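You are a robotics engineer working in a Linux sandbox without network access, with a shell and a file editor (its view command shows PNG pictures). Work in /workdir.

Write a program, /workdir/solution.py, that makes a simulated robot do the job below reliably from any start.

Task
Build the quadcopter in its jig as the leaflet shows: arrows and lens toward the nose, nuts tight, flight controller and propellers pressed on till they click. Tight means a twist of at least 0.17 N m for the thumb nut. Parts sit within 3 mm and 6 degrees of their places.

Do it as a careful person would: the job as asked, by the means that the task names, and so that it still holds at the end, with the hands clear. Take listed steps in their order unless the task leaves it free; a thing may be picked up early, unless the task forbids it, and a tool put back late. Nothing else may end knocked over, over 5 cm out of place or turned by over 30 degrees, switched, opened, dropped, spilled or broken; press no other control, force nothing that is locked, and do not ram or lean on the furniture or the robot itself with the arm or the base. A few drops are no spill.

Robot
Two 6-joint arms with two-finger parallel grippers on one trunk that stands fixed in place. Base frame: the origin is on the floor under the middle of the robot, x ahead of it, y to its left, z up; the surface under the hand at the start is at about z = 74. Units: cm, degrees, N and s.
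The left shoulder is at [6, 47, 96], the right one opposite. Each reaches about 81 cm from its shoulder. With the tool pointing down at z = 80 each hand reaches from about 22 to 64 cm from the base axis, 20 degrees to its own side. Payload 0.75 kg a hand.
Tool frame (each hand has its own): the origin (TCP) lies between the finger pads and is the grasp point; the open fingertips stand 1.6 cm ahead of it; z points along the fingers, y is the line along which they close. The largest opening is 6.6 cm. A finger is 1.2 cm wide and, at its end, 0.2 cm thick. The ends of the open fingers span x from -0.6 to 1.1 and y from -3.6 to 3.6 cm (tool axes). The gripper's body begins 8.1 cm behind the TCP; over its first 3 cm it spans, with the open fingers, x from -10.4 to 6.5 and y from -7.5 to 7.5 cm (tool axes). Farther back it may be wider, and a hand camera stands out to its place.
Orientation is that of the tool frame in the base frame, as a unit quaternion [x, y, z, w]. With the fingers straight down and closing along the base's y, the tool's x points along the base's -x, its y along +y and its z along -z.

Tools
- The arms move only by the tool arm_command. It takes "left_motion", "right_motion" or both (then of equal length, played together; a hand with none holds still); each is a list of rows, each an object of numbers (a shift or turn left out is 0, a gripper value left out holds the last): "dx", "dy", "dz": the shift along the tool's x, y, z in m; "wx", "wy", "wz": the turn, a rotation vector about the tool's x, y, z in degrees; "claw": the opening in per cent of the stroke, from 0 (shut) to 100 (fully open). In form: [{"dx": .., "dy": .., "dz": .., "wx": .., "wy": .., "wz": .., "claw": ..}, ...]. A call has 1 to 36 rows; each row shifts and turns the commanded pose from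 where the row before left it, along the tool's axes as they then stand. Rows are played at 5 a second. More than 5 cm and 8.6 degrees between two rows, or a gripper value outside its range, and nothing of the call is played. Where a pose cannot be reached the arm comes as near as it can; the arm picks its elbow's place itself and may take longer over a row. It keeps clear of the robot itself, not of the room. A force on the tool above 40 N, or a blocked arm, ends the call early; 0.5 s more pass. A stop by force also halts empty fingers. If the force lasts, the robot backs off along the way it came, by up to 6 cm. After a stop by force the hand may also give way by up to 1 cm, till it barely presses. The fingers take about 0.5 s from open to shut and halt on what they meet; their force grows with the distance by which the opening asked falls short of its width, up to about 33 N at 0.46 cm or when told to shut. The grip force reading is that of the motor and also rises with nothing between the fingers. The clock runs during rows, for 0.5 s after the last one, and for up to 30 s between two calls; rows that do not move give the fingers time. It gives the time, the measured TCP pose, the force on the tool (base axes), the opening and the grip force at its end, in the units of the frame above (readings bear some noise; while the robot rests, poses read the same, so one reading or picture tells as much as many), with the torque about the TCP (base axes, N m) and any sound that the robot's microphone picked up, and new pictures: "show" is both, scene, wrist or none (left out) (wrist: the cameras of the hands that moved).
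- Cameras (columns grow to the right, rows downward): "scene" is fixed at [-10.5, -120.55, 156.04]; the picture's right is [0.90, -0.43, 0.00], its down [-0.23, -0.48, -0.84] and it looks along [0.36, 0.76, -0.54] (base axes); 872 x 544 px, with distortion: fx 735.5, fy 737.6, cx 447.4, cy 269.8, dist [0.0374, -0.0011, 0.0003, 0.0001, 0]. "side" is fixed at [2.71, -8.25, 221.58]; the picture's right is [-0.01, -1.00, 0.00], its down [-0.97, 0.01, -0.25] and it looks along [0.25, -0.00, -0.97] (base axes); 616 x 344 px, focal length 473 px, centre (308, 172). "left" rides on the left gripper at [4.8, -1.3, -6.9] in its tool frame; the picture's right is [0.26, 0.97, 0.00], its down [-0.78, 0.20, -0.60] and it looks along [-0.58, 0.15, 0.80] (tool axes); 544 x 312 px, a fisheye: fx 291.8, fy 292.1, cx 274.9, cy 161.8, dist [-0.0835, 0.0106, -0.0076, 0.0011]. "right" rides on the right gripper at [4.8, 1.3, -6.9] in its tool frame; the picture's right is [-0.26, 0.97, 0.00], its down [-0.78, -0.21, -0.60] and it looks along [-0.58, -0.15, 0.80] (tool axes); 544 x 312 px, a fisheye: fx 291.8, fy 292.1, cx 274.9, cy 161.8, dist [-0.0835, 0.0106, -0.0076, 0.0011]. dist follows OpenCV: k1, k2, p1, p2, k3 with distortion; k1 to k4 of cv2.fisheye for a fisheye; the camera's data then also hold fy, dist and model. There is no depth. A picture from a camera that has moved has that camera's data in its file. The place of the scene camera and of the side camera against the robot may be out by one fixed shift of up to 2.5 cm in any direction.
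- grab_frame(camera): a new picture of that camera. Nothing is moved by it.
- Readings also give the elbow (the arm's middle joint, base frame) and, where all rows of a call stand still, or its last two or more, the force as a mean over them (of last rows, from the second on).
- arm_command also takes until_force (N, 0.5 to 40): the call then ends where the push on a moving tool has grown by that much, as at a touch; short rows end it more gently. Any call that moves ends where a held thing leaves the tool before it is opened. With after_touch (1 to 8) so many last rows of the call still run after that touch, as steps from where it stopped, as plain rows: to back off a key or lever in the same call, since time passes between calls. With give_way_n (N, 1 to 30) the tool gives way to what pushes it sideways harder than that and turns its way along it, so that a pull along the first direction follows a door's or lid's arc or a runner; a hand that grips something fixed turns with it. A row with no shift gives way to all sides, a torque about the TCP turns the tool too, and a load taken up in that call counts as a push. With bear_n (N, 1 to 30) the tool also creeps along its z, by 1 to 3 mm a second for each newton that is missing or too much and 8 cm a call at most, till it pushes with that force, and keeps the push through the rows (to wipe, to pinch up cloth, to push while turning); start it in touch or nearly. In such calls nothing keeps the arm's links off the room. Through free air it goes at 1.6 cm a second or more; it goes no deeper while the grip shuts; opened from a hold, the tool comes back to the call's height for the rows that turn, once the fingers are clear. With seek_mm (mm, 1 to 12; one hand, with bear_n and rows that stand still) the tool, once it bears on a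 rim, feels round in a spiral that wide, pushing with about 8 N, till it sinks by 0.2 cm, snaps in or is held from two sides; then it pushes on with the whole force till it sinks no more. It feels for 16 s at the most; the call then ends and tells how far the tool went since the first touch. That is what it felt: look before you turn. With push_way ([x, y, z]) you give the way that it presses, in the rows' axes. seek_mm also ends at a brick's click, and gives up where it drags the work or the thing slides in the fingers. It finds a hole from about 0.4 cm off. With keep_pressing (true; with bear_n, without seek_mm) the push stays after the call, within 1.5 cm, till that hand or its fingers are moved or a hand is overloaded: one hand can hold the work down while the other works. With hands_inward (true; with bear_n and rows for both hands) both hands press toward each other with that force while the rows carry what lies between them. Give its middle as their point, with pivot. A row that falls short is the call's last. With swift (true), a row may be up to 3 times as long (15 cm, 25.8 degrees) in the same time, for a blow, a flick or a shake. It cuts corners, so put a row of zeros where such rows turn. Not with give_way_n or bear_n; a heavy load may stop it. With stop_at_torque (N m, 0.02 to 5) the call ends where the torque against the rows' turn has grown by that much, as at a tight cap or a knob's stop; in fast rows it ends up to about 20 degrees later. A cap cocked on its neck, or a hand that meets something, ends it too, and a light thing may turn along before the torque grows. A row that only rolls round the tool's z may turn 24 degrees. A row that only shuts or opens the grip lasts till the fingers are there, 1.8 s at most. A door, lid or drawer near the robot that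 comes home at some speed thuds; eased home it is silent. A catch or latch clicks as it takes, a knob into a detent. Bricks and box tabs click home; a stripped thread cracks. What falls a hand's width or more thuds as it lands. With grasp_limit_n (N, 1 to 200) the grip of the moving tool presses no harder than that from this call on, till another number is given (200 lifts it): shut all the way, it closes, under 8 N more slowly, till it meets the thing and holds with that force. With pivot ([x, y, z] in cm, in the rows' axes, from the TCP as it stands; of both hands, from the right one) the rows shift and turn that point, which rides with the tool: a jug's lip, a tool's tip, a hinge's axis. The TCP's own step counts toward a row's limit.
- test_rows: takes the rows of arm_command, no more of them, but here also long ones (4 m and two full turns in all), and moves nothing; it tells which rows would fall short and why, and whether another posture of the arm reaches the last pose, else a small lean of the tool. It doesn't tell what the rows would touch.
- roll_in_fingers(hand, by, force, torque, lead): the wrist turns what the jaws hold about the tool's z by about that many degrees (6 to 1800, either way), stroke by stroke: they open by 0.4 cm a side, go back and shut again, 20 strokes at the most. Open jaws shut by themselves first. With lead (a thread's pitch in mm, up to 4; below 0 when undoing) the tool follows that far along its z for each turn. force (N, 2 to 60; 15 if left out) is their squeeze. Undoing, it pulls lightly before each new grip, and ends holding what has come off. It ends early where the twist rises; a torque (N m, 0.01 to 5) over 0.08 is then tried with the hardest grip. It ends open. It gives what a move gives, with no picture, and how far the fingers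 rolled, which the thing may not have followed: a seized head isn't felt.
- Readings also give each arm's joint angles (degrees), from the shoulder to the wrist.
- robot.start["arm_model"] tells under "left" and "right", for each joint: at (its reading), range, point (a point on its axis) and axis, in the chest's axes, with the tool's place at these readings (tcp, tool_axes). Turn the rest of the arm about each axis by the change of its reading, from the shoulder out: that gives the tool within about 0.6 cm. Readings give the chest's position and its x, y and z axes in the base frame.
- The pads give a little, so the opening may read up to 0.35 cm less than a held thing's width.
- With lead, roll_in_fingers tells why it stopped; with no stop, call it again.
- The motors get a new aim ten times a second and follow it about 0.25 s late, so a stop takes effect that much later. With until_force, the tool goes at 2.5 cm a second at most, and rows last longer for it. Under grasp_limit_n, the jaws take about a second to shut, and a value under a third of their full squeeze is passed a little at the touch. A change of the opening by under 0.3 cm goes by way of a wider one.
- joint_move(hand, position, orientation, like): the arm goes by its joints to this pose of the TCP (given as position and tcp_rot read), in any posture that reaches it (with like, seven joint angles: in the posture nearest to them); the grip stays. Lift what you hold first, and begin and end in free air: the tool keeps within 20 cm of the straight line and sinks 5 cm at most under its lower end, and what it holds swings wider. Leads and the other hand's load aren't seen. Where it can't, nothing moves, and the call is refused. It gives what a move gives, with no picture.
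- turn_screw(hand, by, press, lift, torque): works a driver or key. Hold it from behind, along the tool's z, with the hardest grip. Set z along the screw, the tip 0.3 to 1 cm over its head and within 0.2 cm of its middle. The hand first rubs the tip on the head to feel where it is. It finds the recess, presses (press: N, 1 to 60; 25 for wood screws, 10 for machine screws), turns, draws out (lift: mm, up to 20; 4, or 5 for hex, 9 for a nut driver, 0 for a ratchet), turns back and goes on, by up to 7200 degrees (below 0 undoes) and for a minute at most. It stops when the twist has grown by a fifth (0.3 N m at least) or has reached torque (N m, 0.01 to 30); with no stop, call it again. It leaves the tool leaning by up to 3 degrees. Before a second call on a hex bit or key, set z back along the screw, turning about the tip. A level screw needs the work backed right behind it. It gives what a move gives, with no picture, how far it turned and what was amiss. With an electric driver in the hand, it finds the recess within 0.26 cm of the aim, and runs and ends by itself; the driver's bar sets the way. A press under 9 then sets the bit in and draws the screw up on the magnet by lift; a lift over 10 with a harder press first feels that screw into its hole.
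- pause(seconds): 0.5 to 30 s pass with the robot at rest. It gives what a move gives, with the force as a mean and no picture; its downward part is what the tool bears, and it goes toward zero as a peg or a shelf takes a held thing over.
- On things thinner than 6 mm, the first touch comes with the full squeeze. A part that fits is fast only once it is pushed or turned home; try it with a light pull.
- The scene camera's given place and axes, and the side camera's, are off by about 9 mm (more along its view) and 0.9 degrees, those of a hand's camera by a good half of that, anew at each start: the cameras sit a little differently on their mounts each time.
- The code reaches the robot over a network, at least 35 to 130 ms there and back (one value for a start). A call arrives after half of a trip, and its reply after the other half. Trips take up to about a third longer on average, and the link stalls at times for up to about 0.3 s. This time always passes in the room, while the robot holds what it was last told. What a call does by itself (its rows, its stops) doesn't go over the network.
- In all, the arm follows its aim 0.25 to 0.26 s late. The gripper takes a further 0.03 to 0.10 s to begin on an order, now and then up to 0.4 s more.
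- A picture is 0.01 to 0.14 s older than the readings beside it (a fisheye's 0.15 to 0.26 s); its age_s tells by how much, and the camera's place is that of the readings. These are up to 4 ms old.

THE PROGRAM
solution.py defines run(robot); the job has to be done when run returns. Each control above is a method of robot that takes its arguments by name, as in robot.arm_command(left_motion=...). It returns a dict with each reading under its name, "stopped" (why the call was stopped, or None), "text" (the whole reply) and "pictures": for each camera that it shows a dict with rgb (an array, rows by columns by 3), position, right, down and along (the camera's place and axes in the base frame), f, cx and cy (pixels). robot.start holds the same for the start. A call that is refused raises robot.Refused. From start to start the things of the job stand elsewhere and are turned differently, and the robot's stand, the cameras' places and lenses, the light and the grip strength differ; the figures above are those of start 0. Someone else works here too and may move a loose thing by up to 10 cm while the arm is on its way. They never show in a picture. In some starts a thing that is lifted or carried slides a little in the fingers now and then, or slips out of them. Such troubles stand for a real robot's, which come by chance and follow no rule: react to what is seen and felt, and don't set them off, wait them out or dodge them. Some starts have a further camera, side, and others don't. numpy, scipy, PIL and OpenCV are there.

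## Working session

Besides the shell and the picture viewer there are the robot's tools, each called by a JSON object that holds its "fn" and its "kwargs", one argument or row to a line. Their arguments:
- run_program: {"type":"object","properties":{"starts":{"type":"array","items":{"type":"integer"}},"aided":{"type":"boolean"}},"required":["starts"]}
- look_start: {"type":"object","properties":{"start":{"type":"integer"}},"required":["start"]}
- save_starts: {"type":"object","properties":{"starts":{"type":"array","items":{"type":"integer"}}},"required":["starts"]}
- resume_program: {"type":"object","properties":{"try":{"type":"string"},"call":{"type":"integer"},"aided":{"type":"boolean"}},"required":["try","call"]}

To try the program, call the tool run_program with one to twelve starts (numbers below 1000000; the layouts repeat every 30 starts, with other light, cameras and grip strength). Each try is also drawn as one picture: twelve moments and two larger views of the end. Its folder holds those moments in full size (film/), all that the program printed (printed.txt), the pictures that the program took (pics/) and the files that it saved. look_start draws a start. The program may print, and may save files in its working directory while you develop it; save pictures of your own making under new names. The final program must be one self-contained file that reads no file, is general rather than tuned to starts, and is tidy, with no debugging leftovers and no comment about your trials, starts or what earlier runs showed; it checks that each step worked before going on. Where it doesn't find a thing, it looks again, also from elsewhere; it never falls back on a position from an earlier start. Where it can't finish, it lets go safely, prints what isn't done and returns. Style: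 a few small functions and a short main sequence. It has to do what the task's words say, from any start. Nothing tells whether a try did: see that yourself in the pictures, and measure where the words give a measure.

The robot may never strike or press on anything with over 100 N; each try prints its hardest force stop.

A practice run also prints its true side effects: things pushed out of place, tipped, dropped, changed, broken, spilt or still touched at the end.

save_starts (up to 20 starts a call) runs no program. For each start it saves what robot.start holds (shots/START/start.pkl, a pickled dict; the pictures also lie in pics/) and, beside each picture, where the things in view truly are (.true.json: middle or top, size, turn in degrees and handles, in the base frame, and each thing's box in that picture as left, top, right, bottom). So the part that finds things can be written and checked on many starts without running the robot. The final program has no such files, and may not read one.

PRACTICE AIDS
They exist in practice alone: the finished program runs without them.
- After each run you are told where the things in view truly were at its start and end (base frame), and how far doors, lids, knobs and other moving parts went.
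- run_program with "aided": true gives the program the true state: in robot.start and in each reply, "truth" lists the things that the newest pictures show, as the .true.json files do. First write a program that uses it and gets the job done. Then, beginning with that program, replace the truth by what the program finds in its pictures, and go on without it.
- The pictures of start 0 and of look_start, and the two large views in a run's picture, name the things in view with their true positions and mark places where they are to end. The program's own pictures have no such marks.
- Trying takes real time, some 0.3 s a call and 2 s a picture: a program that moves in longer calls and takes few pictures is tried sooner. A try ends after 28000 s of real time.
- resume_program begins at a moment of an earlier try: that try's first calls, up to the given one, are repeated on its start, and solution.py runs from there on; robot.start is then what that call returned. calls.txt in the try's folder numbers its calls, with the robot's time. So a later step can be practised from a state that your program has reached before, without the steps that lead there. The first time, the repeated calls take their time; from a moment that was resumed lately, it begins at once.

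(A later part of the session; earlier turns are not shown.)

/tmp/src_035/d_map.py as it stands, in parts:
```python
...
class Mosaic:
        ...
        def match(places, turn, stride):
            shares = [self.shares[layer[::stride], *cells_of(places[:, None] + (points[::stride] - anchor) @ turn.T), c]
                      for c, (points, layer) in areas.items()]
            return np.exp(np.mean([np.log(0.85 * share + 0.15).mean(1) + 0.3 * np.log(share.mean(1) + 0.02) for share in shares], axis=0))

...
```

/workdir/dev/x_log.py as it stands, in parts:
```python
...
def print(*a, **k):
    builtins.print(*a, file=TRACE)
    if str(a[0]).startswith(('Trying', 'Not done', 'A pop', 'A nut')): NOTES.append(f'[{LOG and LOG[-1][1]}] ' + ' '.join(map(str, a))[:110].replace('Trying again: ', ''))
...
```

View /tmp/a.png

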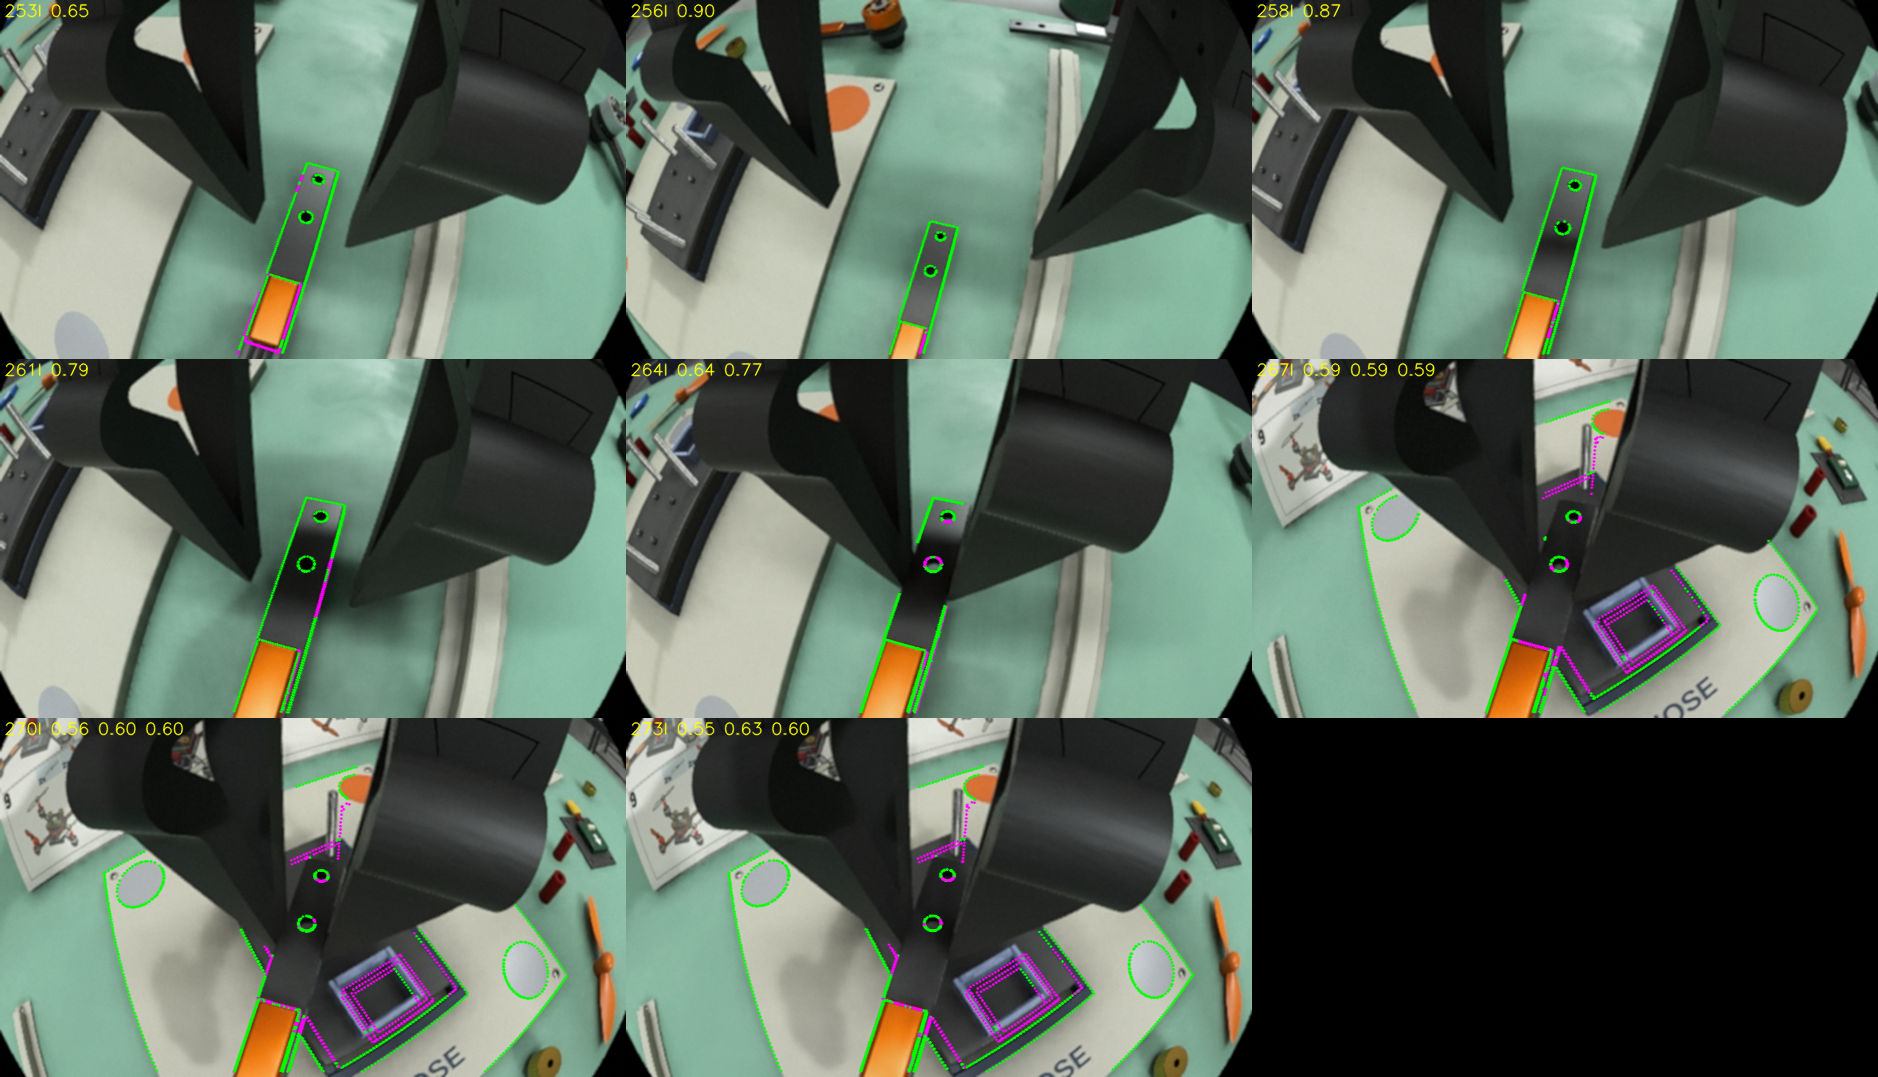

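```bash
cd /workdir; sed -n 1,135p runs/035_start129/trace.txt | cut -c1-170; echo ......; sed -n 440,500p runs/035_start129/trace.txt | cut -c1-170
```

```text
   found [('leaflet', 0.93, [73.4, 7.0, 87.2], 0), ('rack', 0.65, [53.9, -20.5, 74.2], 0), ('rail', 0.64, [43.8, 29.7, 74.6], 0)] missing []
   found [('top plate', 0.84, [65.3, -36.2, 74.5], 1), ('flight controller', 0.78, [34.1, -29.9, 74.5], 1), ('white propeller', 0.65, [57.6, 50.6, 74.7], 2), ('white prop
[144] t=226 ready 0
  relay orange arm [42.5 14.9] 4.0 left 3 [34.   8.  74.3  5.3 -5.3 89.9]
    see orange arm 0.61 [0.15 0.06 0.1  1.32 0.58 0.42]
    see orange arm 0.63 [ 0.04  0.02 -0.07  0.35 -0.54 -0.07]
    miss [-0.1  0.5 -0.2]
    see orange arm 0.64 [ 0.03  0.01  0.01  0.16 -0.09  0.06]
    opening 1.33 held [-0.03  0.02  0.06  0.06  0.11  0.07]
    load [0.49, 0.66] 0 [-0.02  0.03 -0.01  0.15  0.02  0.33]
    load [0.7, 0.71] 0 [-0.  0. -0. -0.  0.  0.]
    lower 0.20 [-0.5  0.5 -0.4] [-4.8, 6.0, 1.9]
    lower -0.15 [0.5 0.1 0.8] [-3.4, 6.1, 4.8]
    lower -0.40 [ 0.9 -0.4  3.2] [-5.2, 7.5, 6.6]
    see orange arm 0.61 [-0.09 -0.01  0.13  0.42  0.9   0.07]
[167] t=279 ready 0
  mount orange arm [52.1 31.1] 0.9 left 0 [ -2.6   2.6   2.1   0.    0.  135. ]
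    see orange arm 0.71 [-0.02  0.03  0.16 -1.75 -0.64  0.15]
    see orange arm 0.77 [-0.06 -0.05 -0.11 -1.03  0.9  -0.19]
    miss [1.3 0.2 0.8]
    miss [ 0.  -0.9  0.3]
    see orange arm 0.81 [-0.07 -0.01 -0.08 -0.85  0.44 -0.13]
    opening 1.33 held [-0.14  0.04 -0.03 -0.71  0.52  0.09]
    load [0.67, 0.83] 0 [ 0.    0.04  0.04 -0.42 -0.39 -0.39]
[180] t=294 picked orange arm
    load [0.63, 0.67] 0 [-0.  0. -0.  0.  0.  0.]
    jig 0.86 835 [ 0.04 -0.01 -0.01 -0.09  0.1  -0.08]
    lower 0.35 [ 0.3  0.1 -0.1] [-1.2, 1.3, 0.9]
    load [0.57, 0.61] 0 [ 0.  0. -0.  0.  0.  0.]
    jig 0.85 837 [ 0.02 -0.01 -0.01 -0.06  0.07 -0.07]
    lower 0.35 [-0.  -0.5  0.6] [0.7, -1.0, 2.0]
    load [0.6, 0.7] 0 [ 0.01  0.   -0.07  0.25  0.83  0.1 ]
    jig 0.86 845 [ 0.03  0.   -0.04 -0.07  0.09 -0.08]
    lower -0.35 [ 1.6 -0.3  3.6] [4.5, -2.9, 9.4]
   mouth lies deeper by 0.01
    lower -0.37 [0.9 0.6 0.6] [1.7, -0.4, 0.6]
    lower -0.70 [ 0.4  1.4 -0.9] [-3.0, 1.9, 2.6]
    lower -1.50 [0.7 1.1 6.6] [-0.6, 2.6, 9.7]
   attempt 0 offset [-0.1  0.1] depth 0.84
    lower -0.37 [ 0.3 -0.6  0.4] [1.3, -0.8, 1.8]
    lower -0.70 [ 0.2  0.  -0.4] [0.1, 0.2, 0.0]
    lower -1.50 [0.2 0.5 6.4] [-3.1, 1.5, 8.6]
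   attempt 1 offset [-0.3  0.3] depth 0.86
    lower -0.37 [ 0.8 -0.5  0.2] [1.2, -0.9, 1.2]
    lower -0.70 [ 0.4 -0.1 -0.3] [1.4, -0.5, 3.6]
    lower -1.50 [ 0.7 -0.2  7.2] [2.9, -2.1, 12.7]
   attempt 2 offset [-0.1 -0.3] depth 0.78
    lower -0.37 [-0.2 -0.3  0. ] [0.7, -0.6, 2.0]
    lower -0.70 [ 0.2 -0.6 -0.7] [1.3, -2.1, 3.6]
    lower -1.50 [ 0.3 -0.6  6.9] [-4.7, 4.8, 10.6]
   attempt 3 offset [0.2 0.6] depth 0.81
    lower -0.37 [ 0.7  0.7 -0.2] [1.4, -0.8, 1.2]
    lower -0.70 [ 0.8  0.6 -0.3] [0.2, 0.2, 1.9]
    lower -1.50 [1.4 0.4 6.9] [1.0, 0.8, 10.3]
   attempt 4 offset [-0.7  0. ] depth 0.81
    lower -0.37 [0.3 0.  0.5] [1.0, -1.1, 1.3]
    lower -0.70 [-0.7  1.7 -1.6] [-5.9, 5.1, 3.0]
    lower -1.50 [-0.4  0.5  4.1] [-2.2, 0.7, 5.9]
    lower -2.50 [ 0.1  0.7 11.8] [-4.5, 4.4, 14.3]
   attempt 5 offset [ 0.5 -0.3] depth 1.32
    lower -0.37 [1.2 0.5 1.8] [2.2, -1.7, 5.4]
    lower -0.70 [3.2 3.8 3.7] [-3.6, 5.2, 5.9]
   attempt 6 offset [-0.3  0.9] depth 0.33
    lower -0.37 [4.  2.2 6. ] [2.9, -2.0, 11.7]
   attempt 7 offset [-0.5 -0.6] depth -0.23
    load [0.1, 0.29, 0.62] 0 [  0.    -0.01  -0.7    0.04 -21.3    0.26]
Trying again: the orange arm has swung in the fingers
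[224] t=335 MISHAP the orange arm has swung in the fingers
    level [ 0.   0.6 -3.6] [1.2, 0.3, 1.7] 1.33
    level [ 0.7  0.6 -1.6] [0.5, 0.0, 4.3] 1.33
    level [ 0.4  0.4 -2. ] [0.8, -0.6, 3.5] 1.33
    level [ 0.5 -0.1 -2.5] [0.5, 0.6, 4.2] 1.33
    level [ 0.5 -0.  -3.2] [-0.3, 0.3, 3.5] 1.33
    level [ 0.5 -0.1 -2.4] [0.0, -0.2, 3.3] 1.33
    level [ 0.4 -0.3 -1.8] [0.0, 0.7, 3.5] 1.33
    level [ 0.6 -0.7 -2.1] [1.0, 0.5, 3.5] 1.33
    level [ 0.7 -0.5 -3.6] [-2.8, 1.4, 0.6] 1.33
    level [ 0.8 -0.5 -2.4] [-4.6, 1.7, 3.8] 1.33
    level [ 0.9 -0.7 -1.6] [-5.1, 1.6, 3.9] 1.33
    level [-0.1 -0.5 -2.8] [-7.2, 3.9, 4.0] 1.33
    load [0.06, 0.31, 0.8] 0 [-0.22  0.02 -0.84 -2.43 -2.99  0.2 ]
    load [0.82, 0.83] 0 [ 0. -0.  0. -0. -0. -0.]
    lower 0.20 [ 0.2 -0.7  3. ] [-9.0, 4.4, 7.8]
    see orange arm 0.65 [-0.15  0.01 -0.23 -1.91 -3.73 -0.26]
[253] t=364 ready 0
  mount orange arm [49.9 23.9] 1.5 left 0 [ -2.6   2.6   2.1   0.    0.  135. ]
    see orange arm 0.9 [ 0.02  0.04  0.15 -0.96 -2.03  0.42]
    see orange arm 0.87 [-0.07 -0.04 -0.19 -1.11  1.86 -0.04]
    miss [-0.   0.6 -0.4]
    see orange arm 0.79 [-0.12 -0.02 -0.22  1.11  2.42 -0.06]
    opening 1.33 held [-0.17 -0.04 -0.18  0.99  2.51  0.05]
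    load [0.64, 0.77] 0 [-0.02  0.03  0.06 -0.43 -0.67  0.27]
[264] t=376 picked orange arm
    load [0.59, 0.59] 0 [-0. -0.  0.  0. -0. -0.]
    jig 0.59 796 [-0.01 -0.01 -0.   -0.11  0.02 -0.1 ]
    lower 0.35 [ 0.9 -1.1  5.3] [1.0, -1.3, 8.8]
    load [0.56, 0.6] 0 [ 0. -0.  0.  0. -0. -0.]
    jig 0.6 823 [ 0.01 -0.02 -0.05 -0.1   0.04 -0.13]
    lower 0.35 [ 0.4 -1.3  7.2] [4.4, -4.0, 12.5]
    load [0.5, 0.55, 0.63] 0 [ 0. -0.  0.  0. -0. -0.]
    jig 0.6 828 [ 0.02  0.01 -0.05 -0.07  0.02 -0.05]
    lower -0.35 [-1.1 -7.1 15.3] [1.3, -2.5, 16.6]
   mouth lies deeper by -0.76
    lower -0.37 [ 1.3 -2.4 11.6] [-0.4, -0.8, 14.5]
   attempt 0 offset [-0.5  0.8] depth -0.79
    lower -0.37 [ 1.5 -2.6 11.3] [2.3, -2.7, 15.2]
   attempt 1 offset [-0.7  1. ] depth -0.76
    lower -0.37 [ 1.6 -2.6 11.3] [2.5, -2.8, 14.5]
   attempt 2 offset [-0.4  0.4] depth -0.76
    lower -0.37 [ 1.6 -3.  11.3] [2.5, -3.8, 14.1]
   attempt 3 offset [-0.1  1.3] depth -0.76
    lower -0.37 [ 2.4 -2.3 11.5] [3.1, -3.4, 13.9]
   attempt 4 offset [-1.1  0.7] depth -0.78
    lower -0.37 [ 1.5 -2.4 11.3] [0.0, 0.5, 13.5]
   attempt 5 offset [0.1 0.4] depth -0.76
    lower -0.37 [ 1.1 -2.3 11.3] [2.9, -3.5, 15.8]
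   attempt 6 offset [-0.7  1.6] depth -0.76
    lower -0.37 [ 2.2 -2.2 11.3] [1.6, -2.7, 15.1]
   attempt 7 offset [-0.9  0.1] depth -0.76
    load [0.5, 0.62] 0 [ 0.01 -0.02 -0.06 -0.2  -0.08 -0.3 ]
    jig 0.61 781 [-0.01 -0.    0.02 -0.1   0.04 -0.1 ]
    lower 0.35 [ 0.5 -1.9  8.2] [2.7, -2.1, 11.7]
    load [0.57, 0.59] 0 [ 0. -0. -0. -0.  0. -0.]
    jig 0.6 830 [ 0.03 -0.02 -0.02 -0.1   0.01 -0.12]
    lower 0.35 [ 2.1 -1.9  9.7] [4.2, -4.1, 13.5]
    load [0.54, 0.55] 0 [-0. -0. -0. -0. -0. -0.]
    jig 0.61 837 [ 0.03 -0.02 -0.05 -0.12  0.03 -0.11]
    lower -0.35 [-1.  -5.7 17.6] [-8.3, 5.4, 17.5]
   mouth lies deeper by -0.8
    lower -0.37 [ 2.2 -2.2 12.1] [2.8, -2.4, 15.5]
   attempt 8 offset [0.1 1.6] depth -0.84
    lower -0.37 [ 1.9 -2.5 11.8] [1.6, -1.8, 15.0]
   attempt 9 offset [-1.7  1.6] depth -0.81
    lower -0.37 [ 2.1 -2.4 11.9] [2.3, -2.7, 15.7]
   attempt 10 offset [-0.4  0.4] depth -0.82
......
Trying again: something is in the way of the orange arm
[772] t=939 MISHAP something is in the way of the orange arm
    load [0.82, 0.85] 0 [ 0.  0. -0. -0. -0.  0.]
    lower 0.20 [0.4 0.3 0.7] [0.2, -0.7, 2.8]
    lower -0.15 [ 0.6 -0.   2.5] [-1.1, 1.8, 6.4]
    lower -0.40 [ 0.7 -0.1  4.9] [-3.9, 4.6, 9.8]
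    see orange arm 0.89 [-0.08 -0.01 -0.06 -0.61 -0.31 -0.13]
[785] t=952 ready 0
  mount orange arm [34.1  7.9] 6.0 left 0 [ -2.6   2.6   2.1   0.    0.  135. ]
    see orange arm 0.92 [ 0.05  0.03  0.04 -0.8  -0.55 -0.1 ]
    see orange arm 0.9 [ 0.   -0.01  0.04 -1.29 -0.35  0.27]
    miss [-0.2 -0.3 -0. ]
    see orange arm 0.79 [-0.03 -0.   -0.09 -0.99  0.36  0.05]
    opening 1.33 held [ 0.   -0.03 -0.07 -0.96  0.34  0.03]
    load [0.49, 0.76] 0 [-0.02  0.02 -0.02 -0.09 -0.23  0.38]
[796] t=964 picked orange arm
    load [0.58, 0.62] 0 [ 0.  0. -0.  0.  0.  0.]
    jig 0.58 821 [ 0.01  0.01 -0.01 -0.11  0.08 -0.06]
    lower 0.35 [ 1.8 -0.4  5.9] [3.7, -1.8, 9.5]
    load [0.44, 0.63] 0 [ 0.01 -0.   -0.05 -0.18 -1.37  0.01]
    jig 0.58 820 [ 0.04 -0.   -0.02 -0.09  0.02 -0.08]
    lower 0.35 [ 2.6 -1.3  8.7] [3.1, -2.0, 12.8]
    load [0.64, 0.63] 0 [ 0. -0.  0. -0. -0. -0.]
    jig 0.57 791 [ 0.06 -0.02 -0.03 -0.09  0.02 -0.1 ]
    lower -0.35 [-0.2 -5.1 17.5] [-9.8, 6.5, 17.6]
   mouth lies deeper by -0.91
    lower -0.37 [ 3.2 -1.5 12.8] [2.9, -1.8, 16.3]
   attempt 0 offset [-1.5  0.6] depth -0.91
    lower -0.37 [ 3.1 -1.7 12.7] [-0.1, -0.4, 14.3]
   attempt 1 offset [-1.7  0.8] depth -0.9
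    lower -0.37 [ 3.1 -1.4 12.9] [0.3, 1.2, 13.7]
   attempt 2 offset [-1.4  0.1] depth -0.92
    lower -0.37 [ 0.8 -0.8 12.6] [-5.6, 5.3, 15.3]
   attempt 3 offset [-1.1  1. ] depth -0.89
    lower -0.37 [ 2.  -0.5 12.6] [-0.4, -0.3, 16.8]
   attempt 4 offset [-2.1  0.5] depth -0.89
    lower -0.37 [ 1.2 -0.6 12.7] [-1.2, 0.5, 17.4]
   attempt 5 offset [-0.8  0.2] depth -0.9
    lower -0.37 [ 2.4 -1.2 12.4] [-0.5, -0.2, 14.5]
   attempt 6 offset [-1.7  1.3] depth -0.87
    lower -0.37 [ 2.8  0.2 12.6] [0.9, 0.3, 17.3]
   attempt 7 offset [-1.8 -0.2] depth -0.89
    load [0.5, 0.75] 0 [ 0.02 -0.01 -0.04 -0.3  -1.63 -0.1 ]
    jig 0.68 794 [ 0.03 -0.02  0.03  0.04  0.03 -0.03]
    lower 0.35 [ 0.9 -0.4  5.2] [-0.5, 0.8, 10.8]
    load [0.65, 0.68] 0 [ 0. -0.  0. -0.  0.  0.]
    jig 0.63 783 [ 0.01 -0.02 -0.    0.02  0.08 -0.07]
    lower 0.35 [ 1.7 -1.1  5.3] [5.5, -5.2, 10.7]
    load [0.67, 0.68] 0 [-0. -0. -0. -0. -0. -0.]
    jig 0.63 789 [ 0.02 -0.02 -0.03  0.02  0.06 -0.1 ]
    lower -0.35 [-0.7 -5.2 12.6] [2.4, -2.9, 15.5]
   mouth lies deeper by -0.41
    lower -0.37 [ 1.4 -1.4  7.9] [1.6, -0.3, 11.4]
   attempt 8 offset [-0.5  1. ] depth -0.42
    lower -0.37 [ 1.9 -0.5  7.9] [3.2, -3.7, 13.4]
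   attempt 9 offset [-2.3  1. ] depth -0.42
    lower -0.37 [ 2.3 -0.9  7.7] [5.3, -2.9, 13.2]
   attempt 10 offset [-1.  -0.3] depth -0.4
    lower -0.37 [ 0.9 -1.6  7.7] [2.4, -3.8, 13.8]
   attempt 11 offset [-1.1  1.7] depth -0.4
    lower -0.37 [ 2.5 -0.6  7.8] [2.6, -2.4, 12.2]
```

```bash
cd /workdir; sed -n 500,560p runs/035_start129/trace.txt | cut -c1-170; python3 dev/show.py 035_start129 186 232 3; cat src/b_solids.py
```

```text
    lower -0.37 [ 2.5 -0.6  7.8] [2.6, -2.4, 12.2]
   attempt 12 offset [-2.3  0.1] depth -0.41
    lower -0.37 [ 1.8 -1.   8. ] [1.9, -0.2, 10.1]
   attempt 13 offset [-0.3  0.4] depth -0.43
    lower -0.37 [ 1.2 -0.8  7.8] [-1.8, 0.7, 12.3]
   attempt 14 offset [-2.1  1.6] depth -0.41
    lower -0.37 [ 1.3 -1.1  7.7] [-5.5, 5.2, 8.7]
   attempt 15 offset [-1.5 -0.6] depth -0.4
    load [0.68, 0.76] 0 [-0. -0. -0. -0. -0. -0.]
    jig 0.66 756 [ 0.02 -0.01  0.   -0.02  0.06 -0.08]
    lower 0.35 [ 0.7 -0.6  5.3] [5.5, -4.5, 10.8]
    load [0.67, 0.73] 0 [-0. -0. -0. -0. -0. -0.]
    jig 0.61 781 [ 0.04 -0.03 -0.03 -0.01  0.04 -0.09]
    lower 0.35 [ 1.8 -1.4  5.8] [5.3, -5.0, 10.7]
    load [0.64, 0.66] 0 [-0. -0. -0. -0. -0. -0.]
    jig 0.6 799 [ 0.03 -0.02 -0.01 -0.07  0.07 -0.05]
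    lower -0.35 [-0.7 -4.5 12.2] [-0.7, 0.1, 14.2]
   mouth lies deeper by -0.36
    lower -0.37 [ 1.7 -1.   7.5] [4.5, -3.2, 11.7]
   attempt 16 offset [-0.4  1.6] depth -0.38
    lower -0.37 [ 1.1 -1.3  7.5] [1.3, -0.8, 11.2]
   attempt 17 offset [-2.7  0.8] depth -0.38
    lower -0.37 [ 1.4 -1.2  7.5] [5.9, -3.5, 12.6]
   attempt 18 offset [-0.4 -0.2] depth -0.38
    lower -0.37 [ 0.8 -1.5  7.6] [4.7, -3.3, 12.3]
   attempt 19 offset [-1.4  2.1] depth -0.39
    lower -0.37 [ 2.1 -0.6  7.5] [3.3, -2.4, 12.4]
   attempt 20 offset [-2.3 -0.3] depth -0.38
    lower -0.37 [ 1.2 -1.6  7.5] [2.3, -0.5, 11.1]
   attempt 21 offset [0.1 0.9] depth -0.38
    lower -0.37 [1.6 0.  7. ] [1.6, -1.3, 11.8]
   attempt 22 offset [-2.6  1.6] depth -0.33
    lower -0.37 [ 2.2 -0.7  7.6] [4.7, -3.6, 12.7]
   attempt 23 offset [-1.  -0.7] depth -0.39
    load [0.55, 0.7] 0 [-0.01 -0.   -0.03 -0.32 -0.97  0.03]
    jig 0.65 742 [ 0.04 -0.01  0.01 -0.07  0.08 -0.08]
    lower 0.35 [ 0.8 -0.8  5.8] [5.3, -4.5, 11.2]
    load [0.69, 0.7] 0 [ 0. -0.  0. -0.  0.  0.]
    jig 0.61 783 [ 0.06  0.   -0.01 -0.05  0.06 -0.1 ]
    lower 0.35 [ 1.5 -1.   5.9] [6.0, -3.9, 11.2]
    load [0.72, 0.72] 0 [-0. -0.  0. -0. -0. -0.]
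    jig 0.63 759 [ 0.04 -0.01 -0.03 -0.07  0.08 -0.11]
    lower -0.35 [ 0.1 -2.1  0.6] [-1.2, 0.0, 1.5]
    lower -0.60 [ 0.4 -1.9  1. ] [-0.5, -0.4, 1.8]
    lower -0.85 [ 0.6 -1.9  1. ] [-0.3, -0.2, 2.9]
   mouth lies deeper by 1.29
    lower -0.37 [-0.3 -1.1 -0.4] [-0.9, 0.6, 2.3]
    lower -0.70 [-0.5 -0.8 -0.5] [-2.6, 1.4, 1.2]
    lower -1.50 [-0.2 -1.   0.1] [1.6, -1.5, 1.3]
    lower -2.50 [ 0.8 -1.2  0.5] [1.9, -1.5, 3.0]
    lower -3.50 [ 1.4 -0.9  0.8] [0.1, -0.4, 2.2]
    lower -4.60 [ 2.  -1.1  8.1] [4.2, -3.4, 12.3]
   attempt 24 offset [-0.5  2.1] depth 3.79
    lower -0.37 [ 0.6 -0.5  4.5] [2.6, -1.8, 9.3]
   attempt 25 offset [-2.8  0.3] depth -0.08
    lower -0.37 [ 1.2 -1.   4.6] [5.4, -5.6, 11.6]
   attempt 26 offset [0.2 0.1] depth -0.09
    lower -0.37 [ 1.  -0.9  0.7] [2.0, -0.8, 2.6]
    lower -0.70 [ 0.7 -0.7  0.3] [-9.4, 6.8, 0.9]
    lower -1.50 [ 0.6 -0.7 -0.4] [-1.1, 0.4, 1.8]
    lower -2.50 [ 0.7 -1.   0.3] [0.3, -0.9, 1.6]

# ---------------------------------------------------------------- models of the things

TABLE = 74.0
EDGE_WEIGHT = 0.5
COLOURS = dict(  # red, green, blue and shine
    table=(135, 180, 158, 0), board=(205, 200, 188, 0), orange=(228, 115, 45, 0.1), disc=(172, 174, 186, 0.2),
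    navy=(52, 60, 84, 0.05), carbon=(72, 72, 74, 0.15), seat=(135, 150, 195, 0.05), steel=(165, 165, 160, 0.25),
    black=(25, 26, 26, 0.1), red=(140, 35, 35, 0.2), brass=(160, 125, 50, 0.35), white=(225, 225, 220, 0),
    blue=(50, 100, 190, 0.05), pcb=(35, 66, 48, 0.17), yellow=(200, 160, 40, 0.05), silver=(175, 178, 182, 0.2),
    anodised=(205, 100, 25, 0.32))


class Solid:
    """The convex hull of some points, in one colour."""

    def __init__(self, points, colour):
        self.points, self.paint, self.colour = np.asarray(points, float), colour, COLOURS[colour]
        hull = ConvexHull(self.points)
        self.planes = np.unique(hull.equations.round(7), axis=0)
        face, corner = np.nonzero(hull.neighbors > np.arange(len(hull.neighbors))[:, None])
        normals = np.stack([hull.equations[face, :3], hull.equations[hull.neighbors[face, corner], :3]], 1)
        real = (normals[:, 0] * normals[:, 1]).sum(1) < 0.9999
        self.edges = hull.simplices[face[:, None], (corner[:, None] + (1, 2)) % 3][real]
        self.normals, self.faces = normals[real], hull.simplices


class Model:
    def __init__(self, *solids):
        self.solids = solids
        self.ends = np.concatenate([s.points[s.edges] for s in solids])
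        self.normals = np.concatenate([s.normals for s in solids])
        self.sharp = (self.normals[:, 0] * self.normals[:, 1]).sum(1) < 0.5
        self.owner = np.concatenate([np.full(len(s.edges), i) for i, s in enumerate(solids)])
        self.centres = np.array([(s.points.min(0) + s.points.max(0)) / 2 for s in solids])
        self.radii = np.array([norm(s.points - c, axis=1).max() for s, c in zip(solids, self.centres)])
        self.low, self.high = self.ends.min((0, 1)), self.ends.max((0, 1))


def prism(corners, z0, z1, colour):
    return Solid([(x, y, z) for z in (z0, z1) for x, y in corners], colour)


def box(x0, x1, y0, y1, z0, z1, colour):
    return prism([(x0, y0), (x1, y0), (x1, y1), (x0, y1)], z0, z1, colour)


def lathe(rings, colour, x=0.0, y=0.0, T=np.eye(4), sides=24):
    """A round solid from its (radius, height) rings."""
    angles = np.arange(sides) * 2 * np.pi / sides
    mean = 2 / (1 + np.sinc(1 / sides))
    return Solid(move(T, [(x + mean * r * np.cos(a), y + mean * r * np.sin(a), z) for r, z in rings for a in angles]), colour)


def cylinder(r, z0, z1, colour, x=0.0, y=0.0, **options):
    return lathe([(r, z0), (r, z1)], colour, x, y, **options)


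def spot(r, z, colour, x=0.0, y=0.0):
    return cylinder(r, z - 0.01, z + 0.005, colour, x, y)


def arrow(z, tip, neck, tail, head, shaft):
    return [prism([(tip, 0), (neck, head), (neck, -head)], z - 0.01, z + 0.005, 'white'),
            box(neck - 0.01, tail, -shaft, shaft, z - 0.01, z + 0.005, 'white')]


# The jig's x points away from its nose. A part's origin is the middle of its underside
# (of a motor arm: its hole for the post), and its x is the jig's once it is mounted.
CORNERS = ((1, 1), (1, -1), (-1, 1), (-1, -1))
BOARD, DECK, POST, POST_TOP, MOTOR = 0.8, 2.1, 2.6, 6.4, 9.05


def jig_model():
    solids = [box(-11.75, 11.75, -11.75, 11.75, 0, BOARD, 'board'), box(-7.47, 4.66, -4.05, 4.05, BOARD, 1.6, 'navy'),
              box(-6.8, 4.0, -3.4, 3.4, 1.5, DECK, 'carbon')]
    solids += [box(*wall, DECK, 3.1, 'seat') for wall in (
        (-6.56, -6.34, -1.56, 1.56), (-4.09, -3.87, -1.56, 1.56), (-6.56, -3.87, -1.56, -1.34), (-6.56, -3.87, 1.34, 1.56))]
    for a, b in CORNERS:
        solids += [spot(1.9, BOARD, 'disc' if a == b else 'orange', 9 * a, 9 * b),
                   cylinder(0.24, DECK, POST_TOP, 'steel', POST * a, POST * b, sides=10),
                   cylinder(0.19, DECK, DECK + 0.38, 'steel', POST * a / 2, POST * b / 2, sides=8)]
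    return Model(*solids)


def arm_model(colour):
    return Model(box(-2.59, MOTOR, -0.7, 0.7, 0, 0.45, 'carbon'), box(2.8, 5.37, -0.58, 0.58, 0.45, 0.8, colour),
                 cylinder(1.48, 0, 0.45, 'carbon', MOTOR), cylinder(0.98, -1.3, 0, 'black', MOTOR),
                 cylinder(1.39, 0.45, 1.12, 'black', MOTOR), cylinder(1.39, 1.12, 2.27, colour, MOTOR),
                 cylinder(0.245, 2.27, 3.35, 'steel', MOTOR, sides=10),
                 spot(0.26, 0.45, 'black'), spot(0.23, 0.45, 'black', -1.9))


def propeller_model(colour, handed):
    stations = ((0.6, 0.42, 1.02, -0.43, 0.57), (1.4, 0.67, 1.06, -0.52, 0.51), (2.4, 0.965, 1.075, -0.68, 0.5),
                (3.4, 1.01, 1.03, -0.69, 0.54), (4.4, 0.865, 0.96, -0.64, 0.6), (5.4, 0.545, 0.92, -0.565, 0.72),
                (6.36, 0.01, 0.82, -0.335, 0.76))
    blades = [Solid([(way * x, way * handed * y, z + dz) for x, *edges in pair for y, z in (edges[:2], edges[2:])
                     for dz in (-0.03, 0.03)], colour) for way in (1, -1) for pair in itertools.pairwise(stations)]
    return Model(lathe([(0.8, 0), (0.8, 1.49), (0.57, 1.78), (0.1, 1.87)], colour), *blades)


def leaflet_model():
    face = [(x + back, y, z) for x, z in ((0, 0), (14.8, 26.3)) for y in (-21, 21) for back in (0, 0.3)]
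    return Model(Solid(face, 'white'))


@lru_cache(maxsize=64)
def fingers_model(opening):
    """Both fingers in the tool's frame."""
    wedge = [(0.88, 0, 1.63), (-0.08, 0, 1.67), (0.88, 0.1, 1.6), (-0.08, 0.1, 1.63), (2.11, 0.5, -3.93),
             (1.8, 2.42, -3.38), (-2.6, 0.33, -6.5), (-2.2, 2.3, -4.6), (2.1, 0.7, -7.5)]
    knuckle = [(1.6 + 1.1 * np.cos(a), y, -5.2 + 1.55 * np.sin(a)) for a in np.arange(10) * np.pi / 5 for y in (0.65, 2.55)]
    knuckle += [(x, y, -8.5) for x in (-2, 1.2) for y in (0.5, 3.2)]
    return Model(*(Solid([(x, side * (y + opening / 2), z) for x, y, z in points], 'black')
                   for side in (1, -1) for points in (wedge, knuckle)))


MODELS = {
    'jig': jig_model(),
    'leaflet': leaflet_model(),
    'rack': Model(box(-1.78, 1.78, -10.5, 10.5, 0, 0.5, 'board')),
    'rail': Model(box(-11.45, 11.45, -1.17, 1.17, 0, 0.45, 'board'), box(-10.45, 10.45, -0.5, 0.5, 0.45, 1.3, 'board')),
    'orange arm': arm_model('anodised'),
    'silver arm': arm_model('silver'),
    'power board': Model(box(-3.4, 3.4, -3.4, 3.4, 0, 0.25, 'carbon'), box(-1.85, 1.85, -1.85, 1.85, 0.25, 1.15, 'pcb'),
                         *arrow(1.15, -1.45, -0.69, 0.02, 0.63, 0.22), box(0.74, 1.09, -0.79, 0.79, 1.15, 1.55, 'board'),
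                         box(3.3, 5.2, -0.75, 0.75, 0.25, 1.0, 'yellow')),
    'flight controller': Model(box(-1.8, 1.8, -1.8, 1.8, 0, 1.2, 'blue'), *arrow(1.2, -1.15, 0.02, 1.12, 0.97, 0.35)),
    'camera': Model(box(-0.98, 0.98, -1.18, 1.18, 0, 2.78, 'red'), cylinder(0.74, 0.98, 1.98, 'black', T=pose((0, 0, 1.95), rot('y', -90)))),
    'spacer': Model(cylinder(0.64, 0, 2.6, 'red'), spot(0.27, 2.6, 'black')),
    'top plate': Model(box(-3.4, 3.4, -3.4, 3.4, 0, 0.25, 'carbon'), lathe([(1.24, 0.25), (1.24, 1.17), (1.06, 1.35)], 'white')),
    'nut': Model(cylinder(1.05, 0.45, 1.6, 'brass'), cylinder(0.65, 0, 0.46, 'brass'),
                 spot(0.265, 1.6, 'black'), spot(0.265, 0.005, 'black')),
    'orange propeller': propeller_model('orange', 1),
    'white propeller': propeller_model('white', -1),
}
```

View /tmp/a.png

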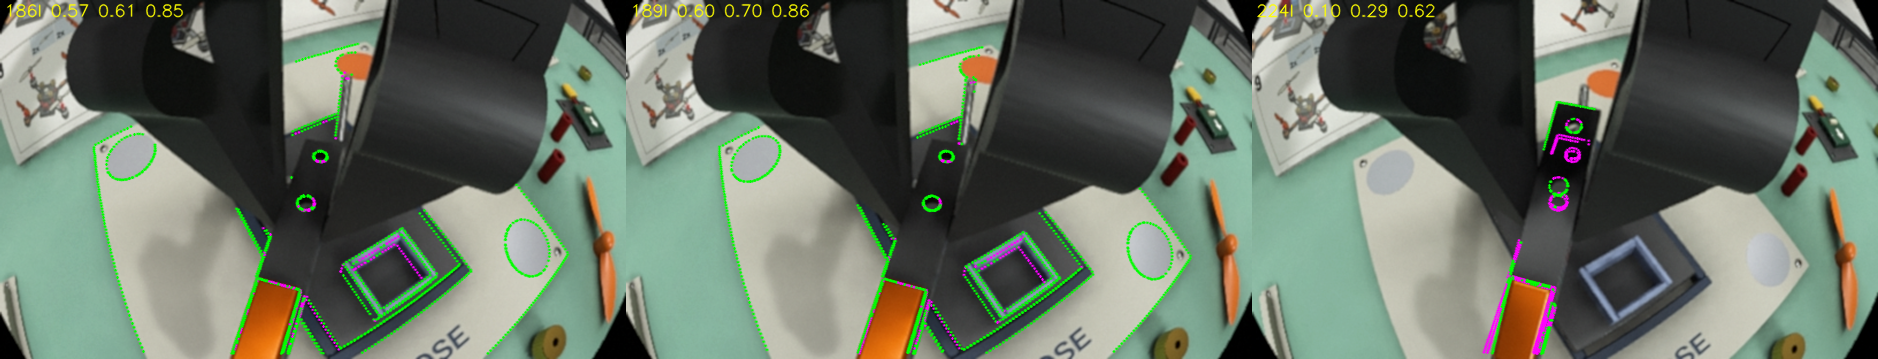

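```bash
cd /workdir; cat > /tmp/st.py <<'E'
import glob,re
n={}
for f in sorted(glob.glob('runs/0[23]*/trace.txt')):
    name=None; att=[]
    def flush():
        if name and att:
            k=name.split()[-1]
            n[k]=n.get(k,0)+1
            mid=[d for d in att[:-1] if d>0.5]
            if mid: print(f.split('/')[1],name,att[:14],len(att))
    for l in open(f):
        m=re.match(r'\s+mount ([a-z ]+) \[',l)
        if m:
            flush(); name=m.group(1); att=[]
        m=re.match(r'\s+attempt \d+ offset .* depth (\S+)',l)
        if m: att.append(float(m.group(1)))
    flush()
print(n)
E
python3 /tmp/st.py; cat src/i_grips.py | sed -n 1,187p
```

```text
026_start35 orange arm [0.05, 0.06, 0.06, 0.1, 0.08, 0.09, 0.14, 0.13, -0.01, -0.03, -0.01, -0.0, 0.02, 0.04] 48
029_start76 silver arm [4.05, 0.05, 4.07, 0.06, 4.06, 4.04, 0.03, 4.06, 0.02, 0.03, 4.07, 0.04, 0.09, 4.06] 48
029_start77 power board [3.29, 3.31, 0.04, 3.32, 3.28, 0.05, 3.29, 0.08, 0.04, 3.29, 0.07, 3.25, 3.28, 0.0] 48
030_start117 silver arm [0.19, 0.19, 0.23, 0.27, 0.27, 0.28, 0.31, 0.36, 1.32, 0.88, 1.23, 1.3, 0.86, 1.33] 32
035_start129 orange arm [0.84, 0.86, 0.78, 0.81, 0.81, 1.32, 0.33, -0.23] 8
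035_start129 orange arm [-0.91, -0.9, -0.92, -0.89, -0.89, -0.9, -0.87, -0.89, -0.42, -0.42, -0.4, -0.4, -0.41, -0.43] 28
{'arm': 204, 'board': 47, 'controller': 50, 'camera': 46, 'spacer': 183, 'plate': 45, 'nut': 184, 'propeller': 166}


# ---------------------------------------------------------------- choosing a grip

class Hold:
    """Where the fingers may take a part: between which heights, how wide it is there, and from which sides.

    Only a fine hold will do for mounting it.
    """

    def __init__(self, tip, top, width, azimuths, x=0.0, slides=(0,), leans=(0,), cost=0.0, fine=True):
        self.tip, self.top, self.width, self.x, self.cost, self.fine = tip, top, width, x, cost, fine
        self.azimuths, self.leans, self.slides = azimuths, leans, slides

    def tool(self, azimuth, tilt, lean, slide):
        """The tool's pose in the part's frame."""
        R = rot('x', lean) @ rot('y', 180 - tilt)
        tips = [(R @ (x, y, FINGERTIP))[2] for x in (-0.08, 0.88) for y in (-self.width / 2, self.width / 2)]
        height = self.tip - min(tips) if abs(tilt) <= 120 else self.top - 0.1 - max(tips)
        pad = R @ (PAD_MIDDLE, 0, FINGERTIP - (self.top - self.tip) / 2)
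        return flat(self.x, 0, 0, azimuth) @ pose((slide - pad[0], -pad[1], height), R)


FINGERTIP, PAD_MIDDLE = 1.65, 0.28
ALL_ROUND, ACROSS, ASKEW = range(0, 360, 15), (0, 180), (15, -15, 28, -28, 165, -165, 152, -152)
LEANS = (9, -9, 16, -16, 23, -23)
TILTS = (0, 7, -7, 13, -13, 19, -19, 24, -24, 29, -29, 34, -34, 39, -39, 43, 46)
STEEP_TILTS = tuple(way * tilt for way in (1, -1) for tilt in (47, 52, 60, 75, 90, 105, 120, 128, 133, 138))
ON_TABLE = dict(arm=pose((0, 0, 0.3), rot('y', -6.75)))
HOLDS = dict(
    arm=[Hold(0.05, 0.5, 1.4, ACROSS, x=0.3), Hold(0.05, 0.5, 1.4, ACROSS, x=-1.1, cost=2),
         Hold(0.7, 2.27, 2.74, ALL_ROUND, x=MOTOR, fine=False)],
    board=[Hold(0.38, 1.15, 3.7, ACROSS, slides=(0, 0.9, -0.9)), Hold(0.38, 1.15, 3.7, (90, 270), slides=(1.35, -1.2), cost=3)],
    controller=[Hold(0.25, 1.2, 3.6, (0, 90, 180, 270), slides=(0, 0.8, -0.8)),
                Hold(0.25, 1.2, 5.0, (45, 135, 225, 315), cost=12, fine=False)],
    camera=[Hold(1.45, 2.8, 2.36, ACROSS), Hold(1.2, 2.8, 2.36, ACROSS, leans=LEANS, cost=3, fine=False)],
    spacer=[Hold(1.55, 2.6, 1.28, ALL_ROUND), Hold(1.55, 2.6, 1.28, ALL_ROUND, slides=(0.2, -0.2), cost=4, fine=False)],
    plate=[Hold(0.38, 1.17, 2.48, ALL_ROUND)],
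    nut=[Hold(0.42, 1.6, 2.16, ALL_ROUND)],
    propeller=[Hold(0.45, 1.49, 1.6, ACROSS), Hold(1.0, 1.49, 1.6, ACROSS, cost=4, fine=False),
               Hold(0.35, 1.49, 1.6, ACROSS, leans=LEANS, cost=3, fine=False),
               Hold(0.35, 1.49, 1.6, ASKEW, leans=(0, 12, -12, 23, -23), cost=6, fine=False),
               Hold(0.35, 1.49, 1.6, (42, -42, 138, -138), leans=(12, -12, 23, -23), cost=16, fine=False)])


class Grip:
    """A hand's hold on a part; tool is the tool's pose in the part's frame."""

    def __init__(self, hand, tool, width, cost=0.0, fine=False):
        self.hand, self.tool, self.width, self.cost, self.fine = hand, tool, width, cost, fine


def grips_of(bench, kind, tilts=TILTS):
    """All grips on a kind of part. After a setback chance has a say in their cost, so that another one is tried."""
    return [Grip(hand, hold.tool(azimuth, tilt, lean, slide), hold.width,
                 hold.cost + abs(tilt) / 6 + abs(lean) / 3 + abs(slide) + bench.random.uniform(0, 3 * bench.setbacks), hold.fine)
            for hand in bench.hands for hold in HOLDS[kind]
            for azimuth, tilt, lean, slide in itertools.product(hold.azimuths, tilts, hold.leans, hold.slides)]


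def finger_room(tool, width, bodies):
    """The room beside a part of this width for each finger; 0 where the hand doesn't fit."""
    if clearance(move(tool, BODY), bodies, 1.0) < 0.9:
        return 0.0
    for gap in (1.0, 0.7, 0.45, 0.25):
        points = [move(lifted(tool, 0.15 + up), gripper_points(width + 2 * way)[:len(FINGERS)] + (shift, 0, 0))
                  for up, way, shift in ((0, gap, gap / 3), (0, gap, -gap / 3), (0, 0, gap / 3), (0, 0, -gap / 3), (1, gap, 0))]
        if clearance(np.concatenate(points), bodies, 0.3) > 0.02:
            return gap
    return 0.0


class Holding:
    """What each grip costs with a part at each of some poses, given as (cost, pose), and lifted off them."""

    def __init__(self, grips, places, lift, bodies, usable=True):
        self.grips, self.poses, self.bodies = grips, np.array([T for _, T in places]), bodies
        self.costs, self.checked, self.rooms = np.full((len(places), len(grips)), np.inf), set(), {}
        for hand in {grip.hand for grip in grips}:
            own = np.flatnonzero(np.array([grip.hand is hand for grip in grips]) & usable)
            for batch in np.array_split(own, len(own) * len(places) // 30000 + 1) if len(own) else ():
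                tools = self.poses[:, None] @ np.array([grips[k].tool for k in batch])
                upward, widths = tools[..., 2, :], np.array([grips[k].width for k in batch])
                tips = upward @ (0.4, 0, FINGERTIP, 1) - abs(upward[..., 0]) * 0.48 - abs(upward[..., 1]) * (widths / 2 + 0.25)
                strain = np.maximum(hand.strain(tools), hand.strain(lifted(tools, lift)))
                self.costs[:, batch] = np.where((upward[..., 2] < -0.55) & (tips > TABLE - 0.15), strain, np.inf)
        self.costs += np.array([cost for cost, _ in places])[:, None] + [grip.cost / 2 for grip in grips]

    @property
    def least(self):
        return self.costs.min(0)

    def cheapest(self):
        while not self.final(self.least.argmin()):
            pass
        return self.least.min()

    def best(self):
        """The cheapest grip, if any will do."""
        return self.grips[self.least.argmin()] if self.cheapest() < np.inf else None

    def final(self, k, place=None):
        """Whether a grip's cost allows for the room around the part yet; from now on it does."""
        place = self.costs[:, k].argmin() if place is None else place
        if (place, k) in self.checked:
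            return True
        tool, width = self.poses[place] @ self.grips[k].tool, self.grips[k].width
        key = width, (tool + 1e-6).round(2).tobytes()
        if key not in self.rooms:
            self.rooms[key] = finger_room(tool, width, self.bodies)
        self.costs[place, k] += 3 * (1 - self.rooms[key]) ** 2 if self.rooms[key] else np.inf
        self.checked.add((place, k))
        return False


def plan_direct(sources, targets):
    """The cheapest way from one of the sources to one of the targets: cost, both their numbers, grip and goal."""
    while True:
        starts, ends = (np.array([holding.least for holding in holdings]) for holdings in (sources, targets))
        totals = starts.min(0) + ends.min(0)
        k = totals.argmin()
        i, j = starts[:, k].argmin(), ends[:, k].argmin()
        if totals[k] == np.inf or (sources[i].final(k) and targets[j].final(k)):
            return totals[k], i, j, sources[i].grips[k], targets[j].poses[targets[j].costs[:, k].argmin()]


def plan_relay(source, target, spots, bodies):
    """The cheapest spot to set a part down on for a new grip: cost, the first grip and that spot."""
    legs = []
    for end in (source, target):
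        usable = np.flatnonzero(end.least < np.inf)
        if not len(usable) or not spots:
            return np.inf, None, None
        legs.append((end, usable, Holding([end.grips[k] for k in usable], spots, 4, bodies)))
    while True:
        costs = [middle.costs + end.least[usable] for end, usable, middle in legs]
        totals = costs[0].min(1) + costs[1].min(1)
        spot = totals.argmin()
        chosen = [cost[spot].argmin() for cost in costs]
        if totals[spot] == np.inf or all(end.final(usable[k]) and middle.final(k, spot) for (end, usable, middle), k in zip(legs, chosen)):
            return totals[spot], legs[0][2].grips[chosen[0]], spots[spot][1]


def free_spots(bench, thing, bodies, lying=None):
    """Poses on the bare table or the jig's board with room for a part, upright or lying so, as (cost, pose)."""
    ground = np.max([plan_of(*body)[0] for body in bodies], axis=0)
    inside = cv2.erode(bench.bare.astype(np.uint8), np.ones((9, 9))) > 0
    rest = ON_TABLE.get(thing.kind, np.eye(4)) if lying is None else resting(thing.model, lying)
    outline, spots = move(rest, surface(thing.model, 0.6)), []
    for level in (0, BOARD):
        room = cv2.distanceTransform((inside & (abs(ground - level) < 0.02)).astype(np.uint8), cv2.DIST_L2, 3) * CELL
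        places = cell_centres()[::10, ::10][room[::10, ::10] > 1.2]
        places = places[norm(places - bench.jig.T[:2, 3], axis=1) < 38]
        for yaw in range(0, 360, 60 if lying is None and len(KINDS[thing.kind].yaws) == 1 else 15):
            least = room[cells_of(places[:, None] + (outline @ rot('z', yaw).T)[:, :2])].min(1)
            spots += [(0.3 * max(3 - near, 0) ** 2 + level + norm(place - bench.jig.T[:2, 3]) / 40,
                       flat(*place, TABLE + level, yaw) @ rest) for place, near in zip(places, least) if near > 0.7]
    return spots


# ---------------------------------------------------------------- the places of the parts

class Seat:
    """A part's place in the jig. The part meets its guide at entry above that, and is led travel down it."""

    def __init__(self, name, x, y, z, yaw=0, entry=None, travel=None, turns=(0,), carrier=None):
        self.name, self.T, self.turns, self.carrier = name, flat(x, y, z, yaw), turns, carrier
        self.entry = entry or POST_TOP - z
        self.travel = travel or self.entry

    def goals(self, jig):
        unlike_leaflet = 14 if 'propeller' in self.name else 0
        return [(unlike_leaflet * (turn % 180 > 0), jig @ self.T @ flat(0, 0, 0, turn)) for turn in self.turns]


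# In the leaflet's order. A part that sits on a carrier clicks onto it.
STEPS = [
    [Seat('silver arm' if a == b else 'orange arm', POST * a, POST * b, DECK, np.degrees(np.arctan2(b, a))) for a, b in CORNERS],
    [Seat('power board', 0, 0, DECK + 0.5)],
    [Seat('flight controller', 0, 0, DECK + 1.65, entry=0.4, carrier='board')],
    [Seat('camera', -5.215, 0, DECK, entry=1.0)],
    [Seat('spacer', POST * a, POST * b, DECK + 0.75, travel=2.6, turns=ALL_ROUND) for a, b in CORNERS],
    [Seat('top plate', 0, 0, DECK + 3.35, turns=(0, 90, 180, 270))],
    [Seat('nut', POST * a, POST * b, DECK + 3.6, travel=0.24, turns=ALL_ROUND) for a, b in CORNERS],
    [Seat('white propeller' if a == b else 'orange propeller', 9 * a, 9 * b, DECK + 2.48, -45 * a * b, entry=0.93,
          turns=ALL_ROUND, carrier='arm') for a, b in CORNERS]]
SEATS = [seat for step in STEPS for seat in step]
```

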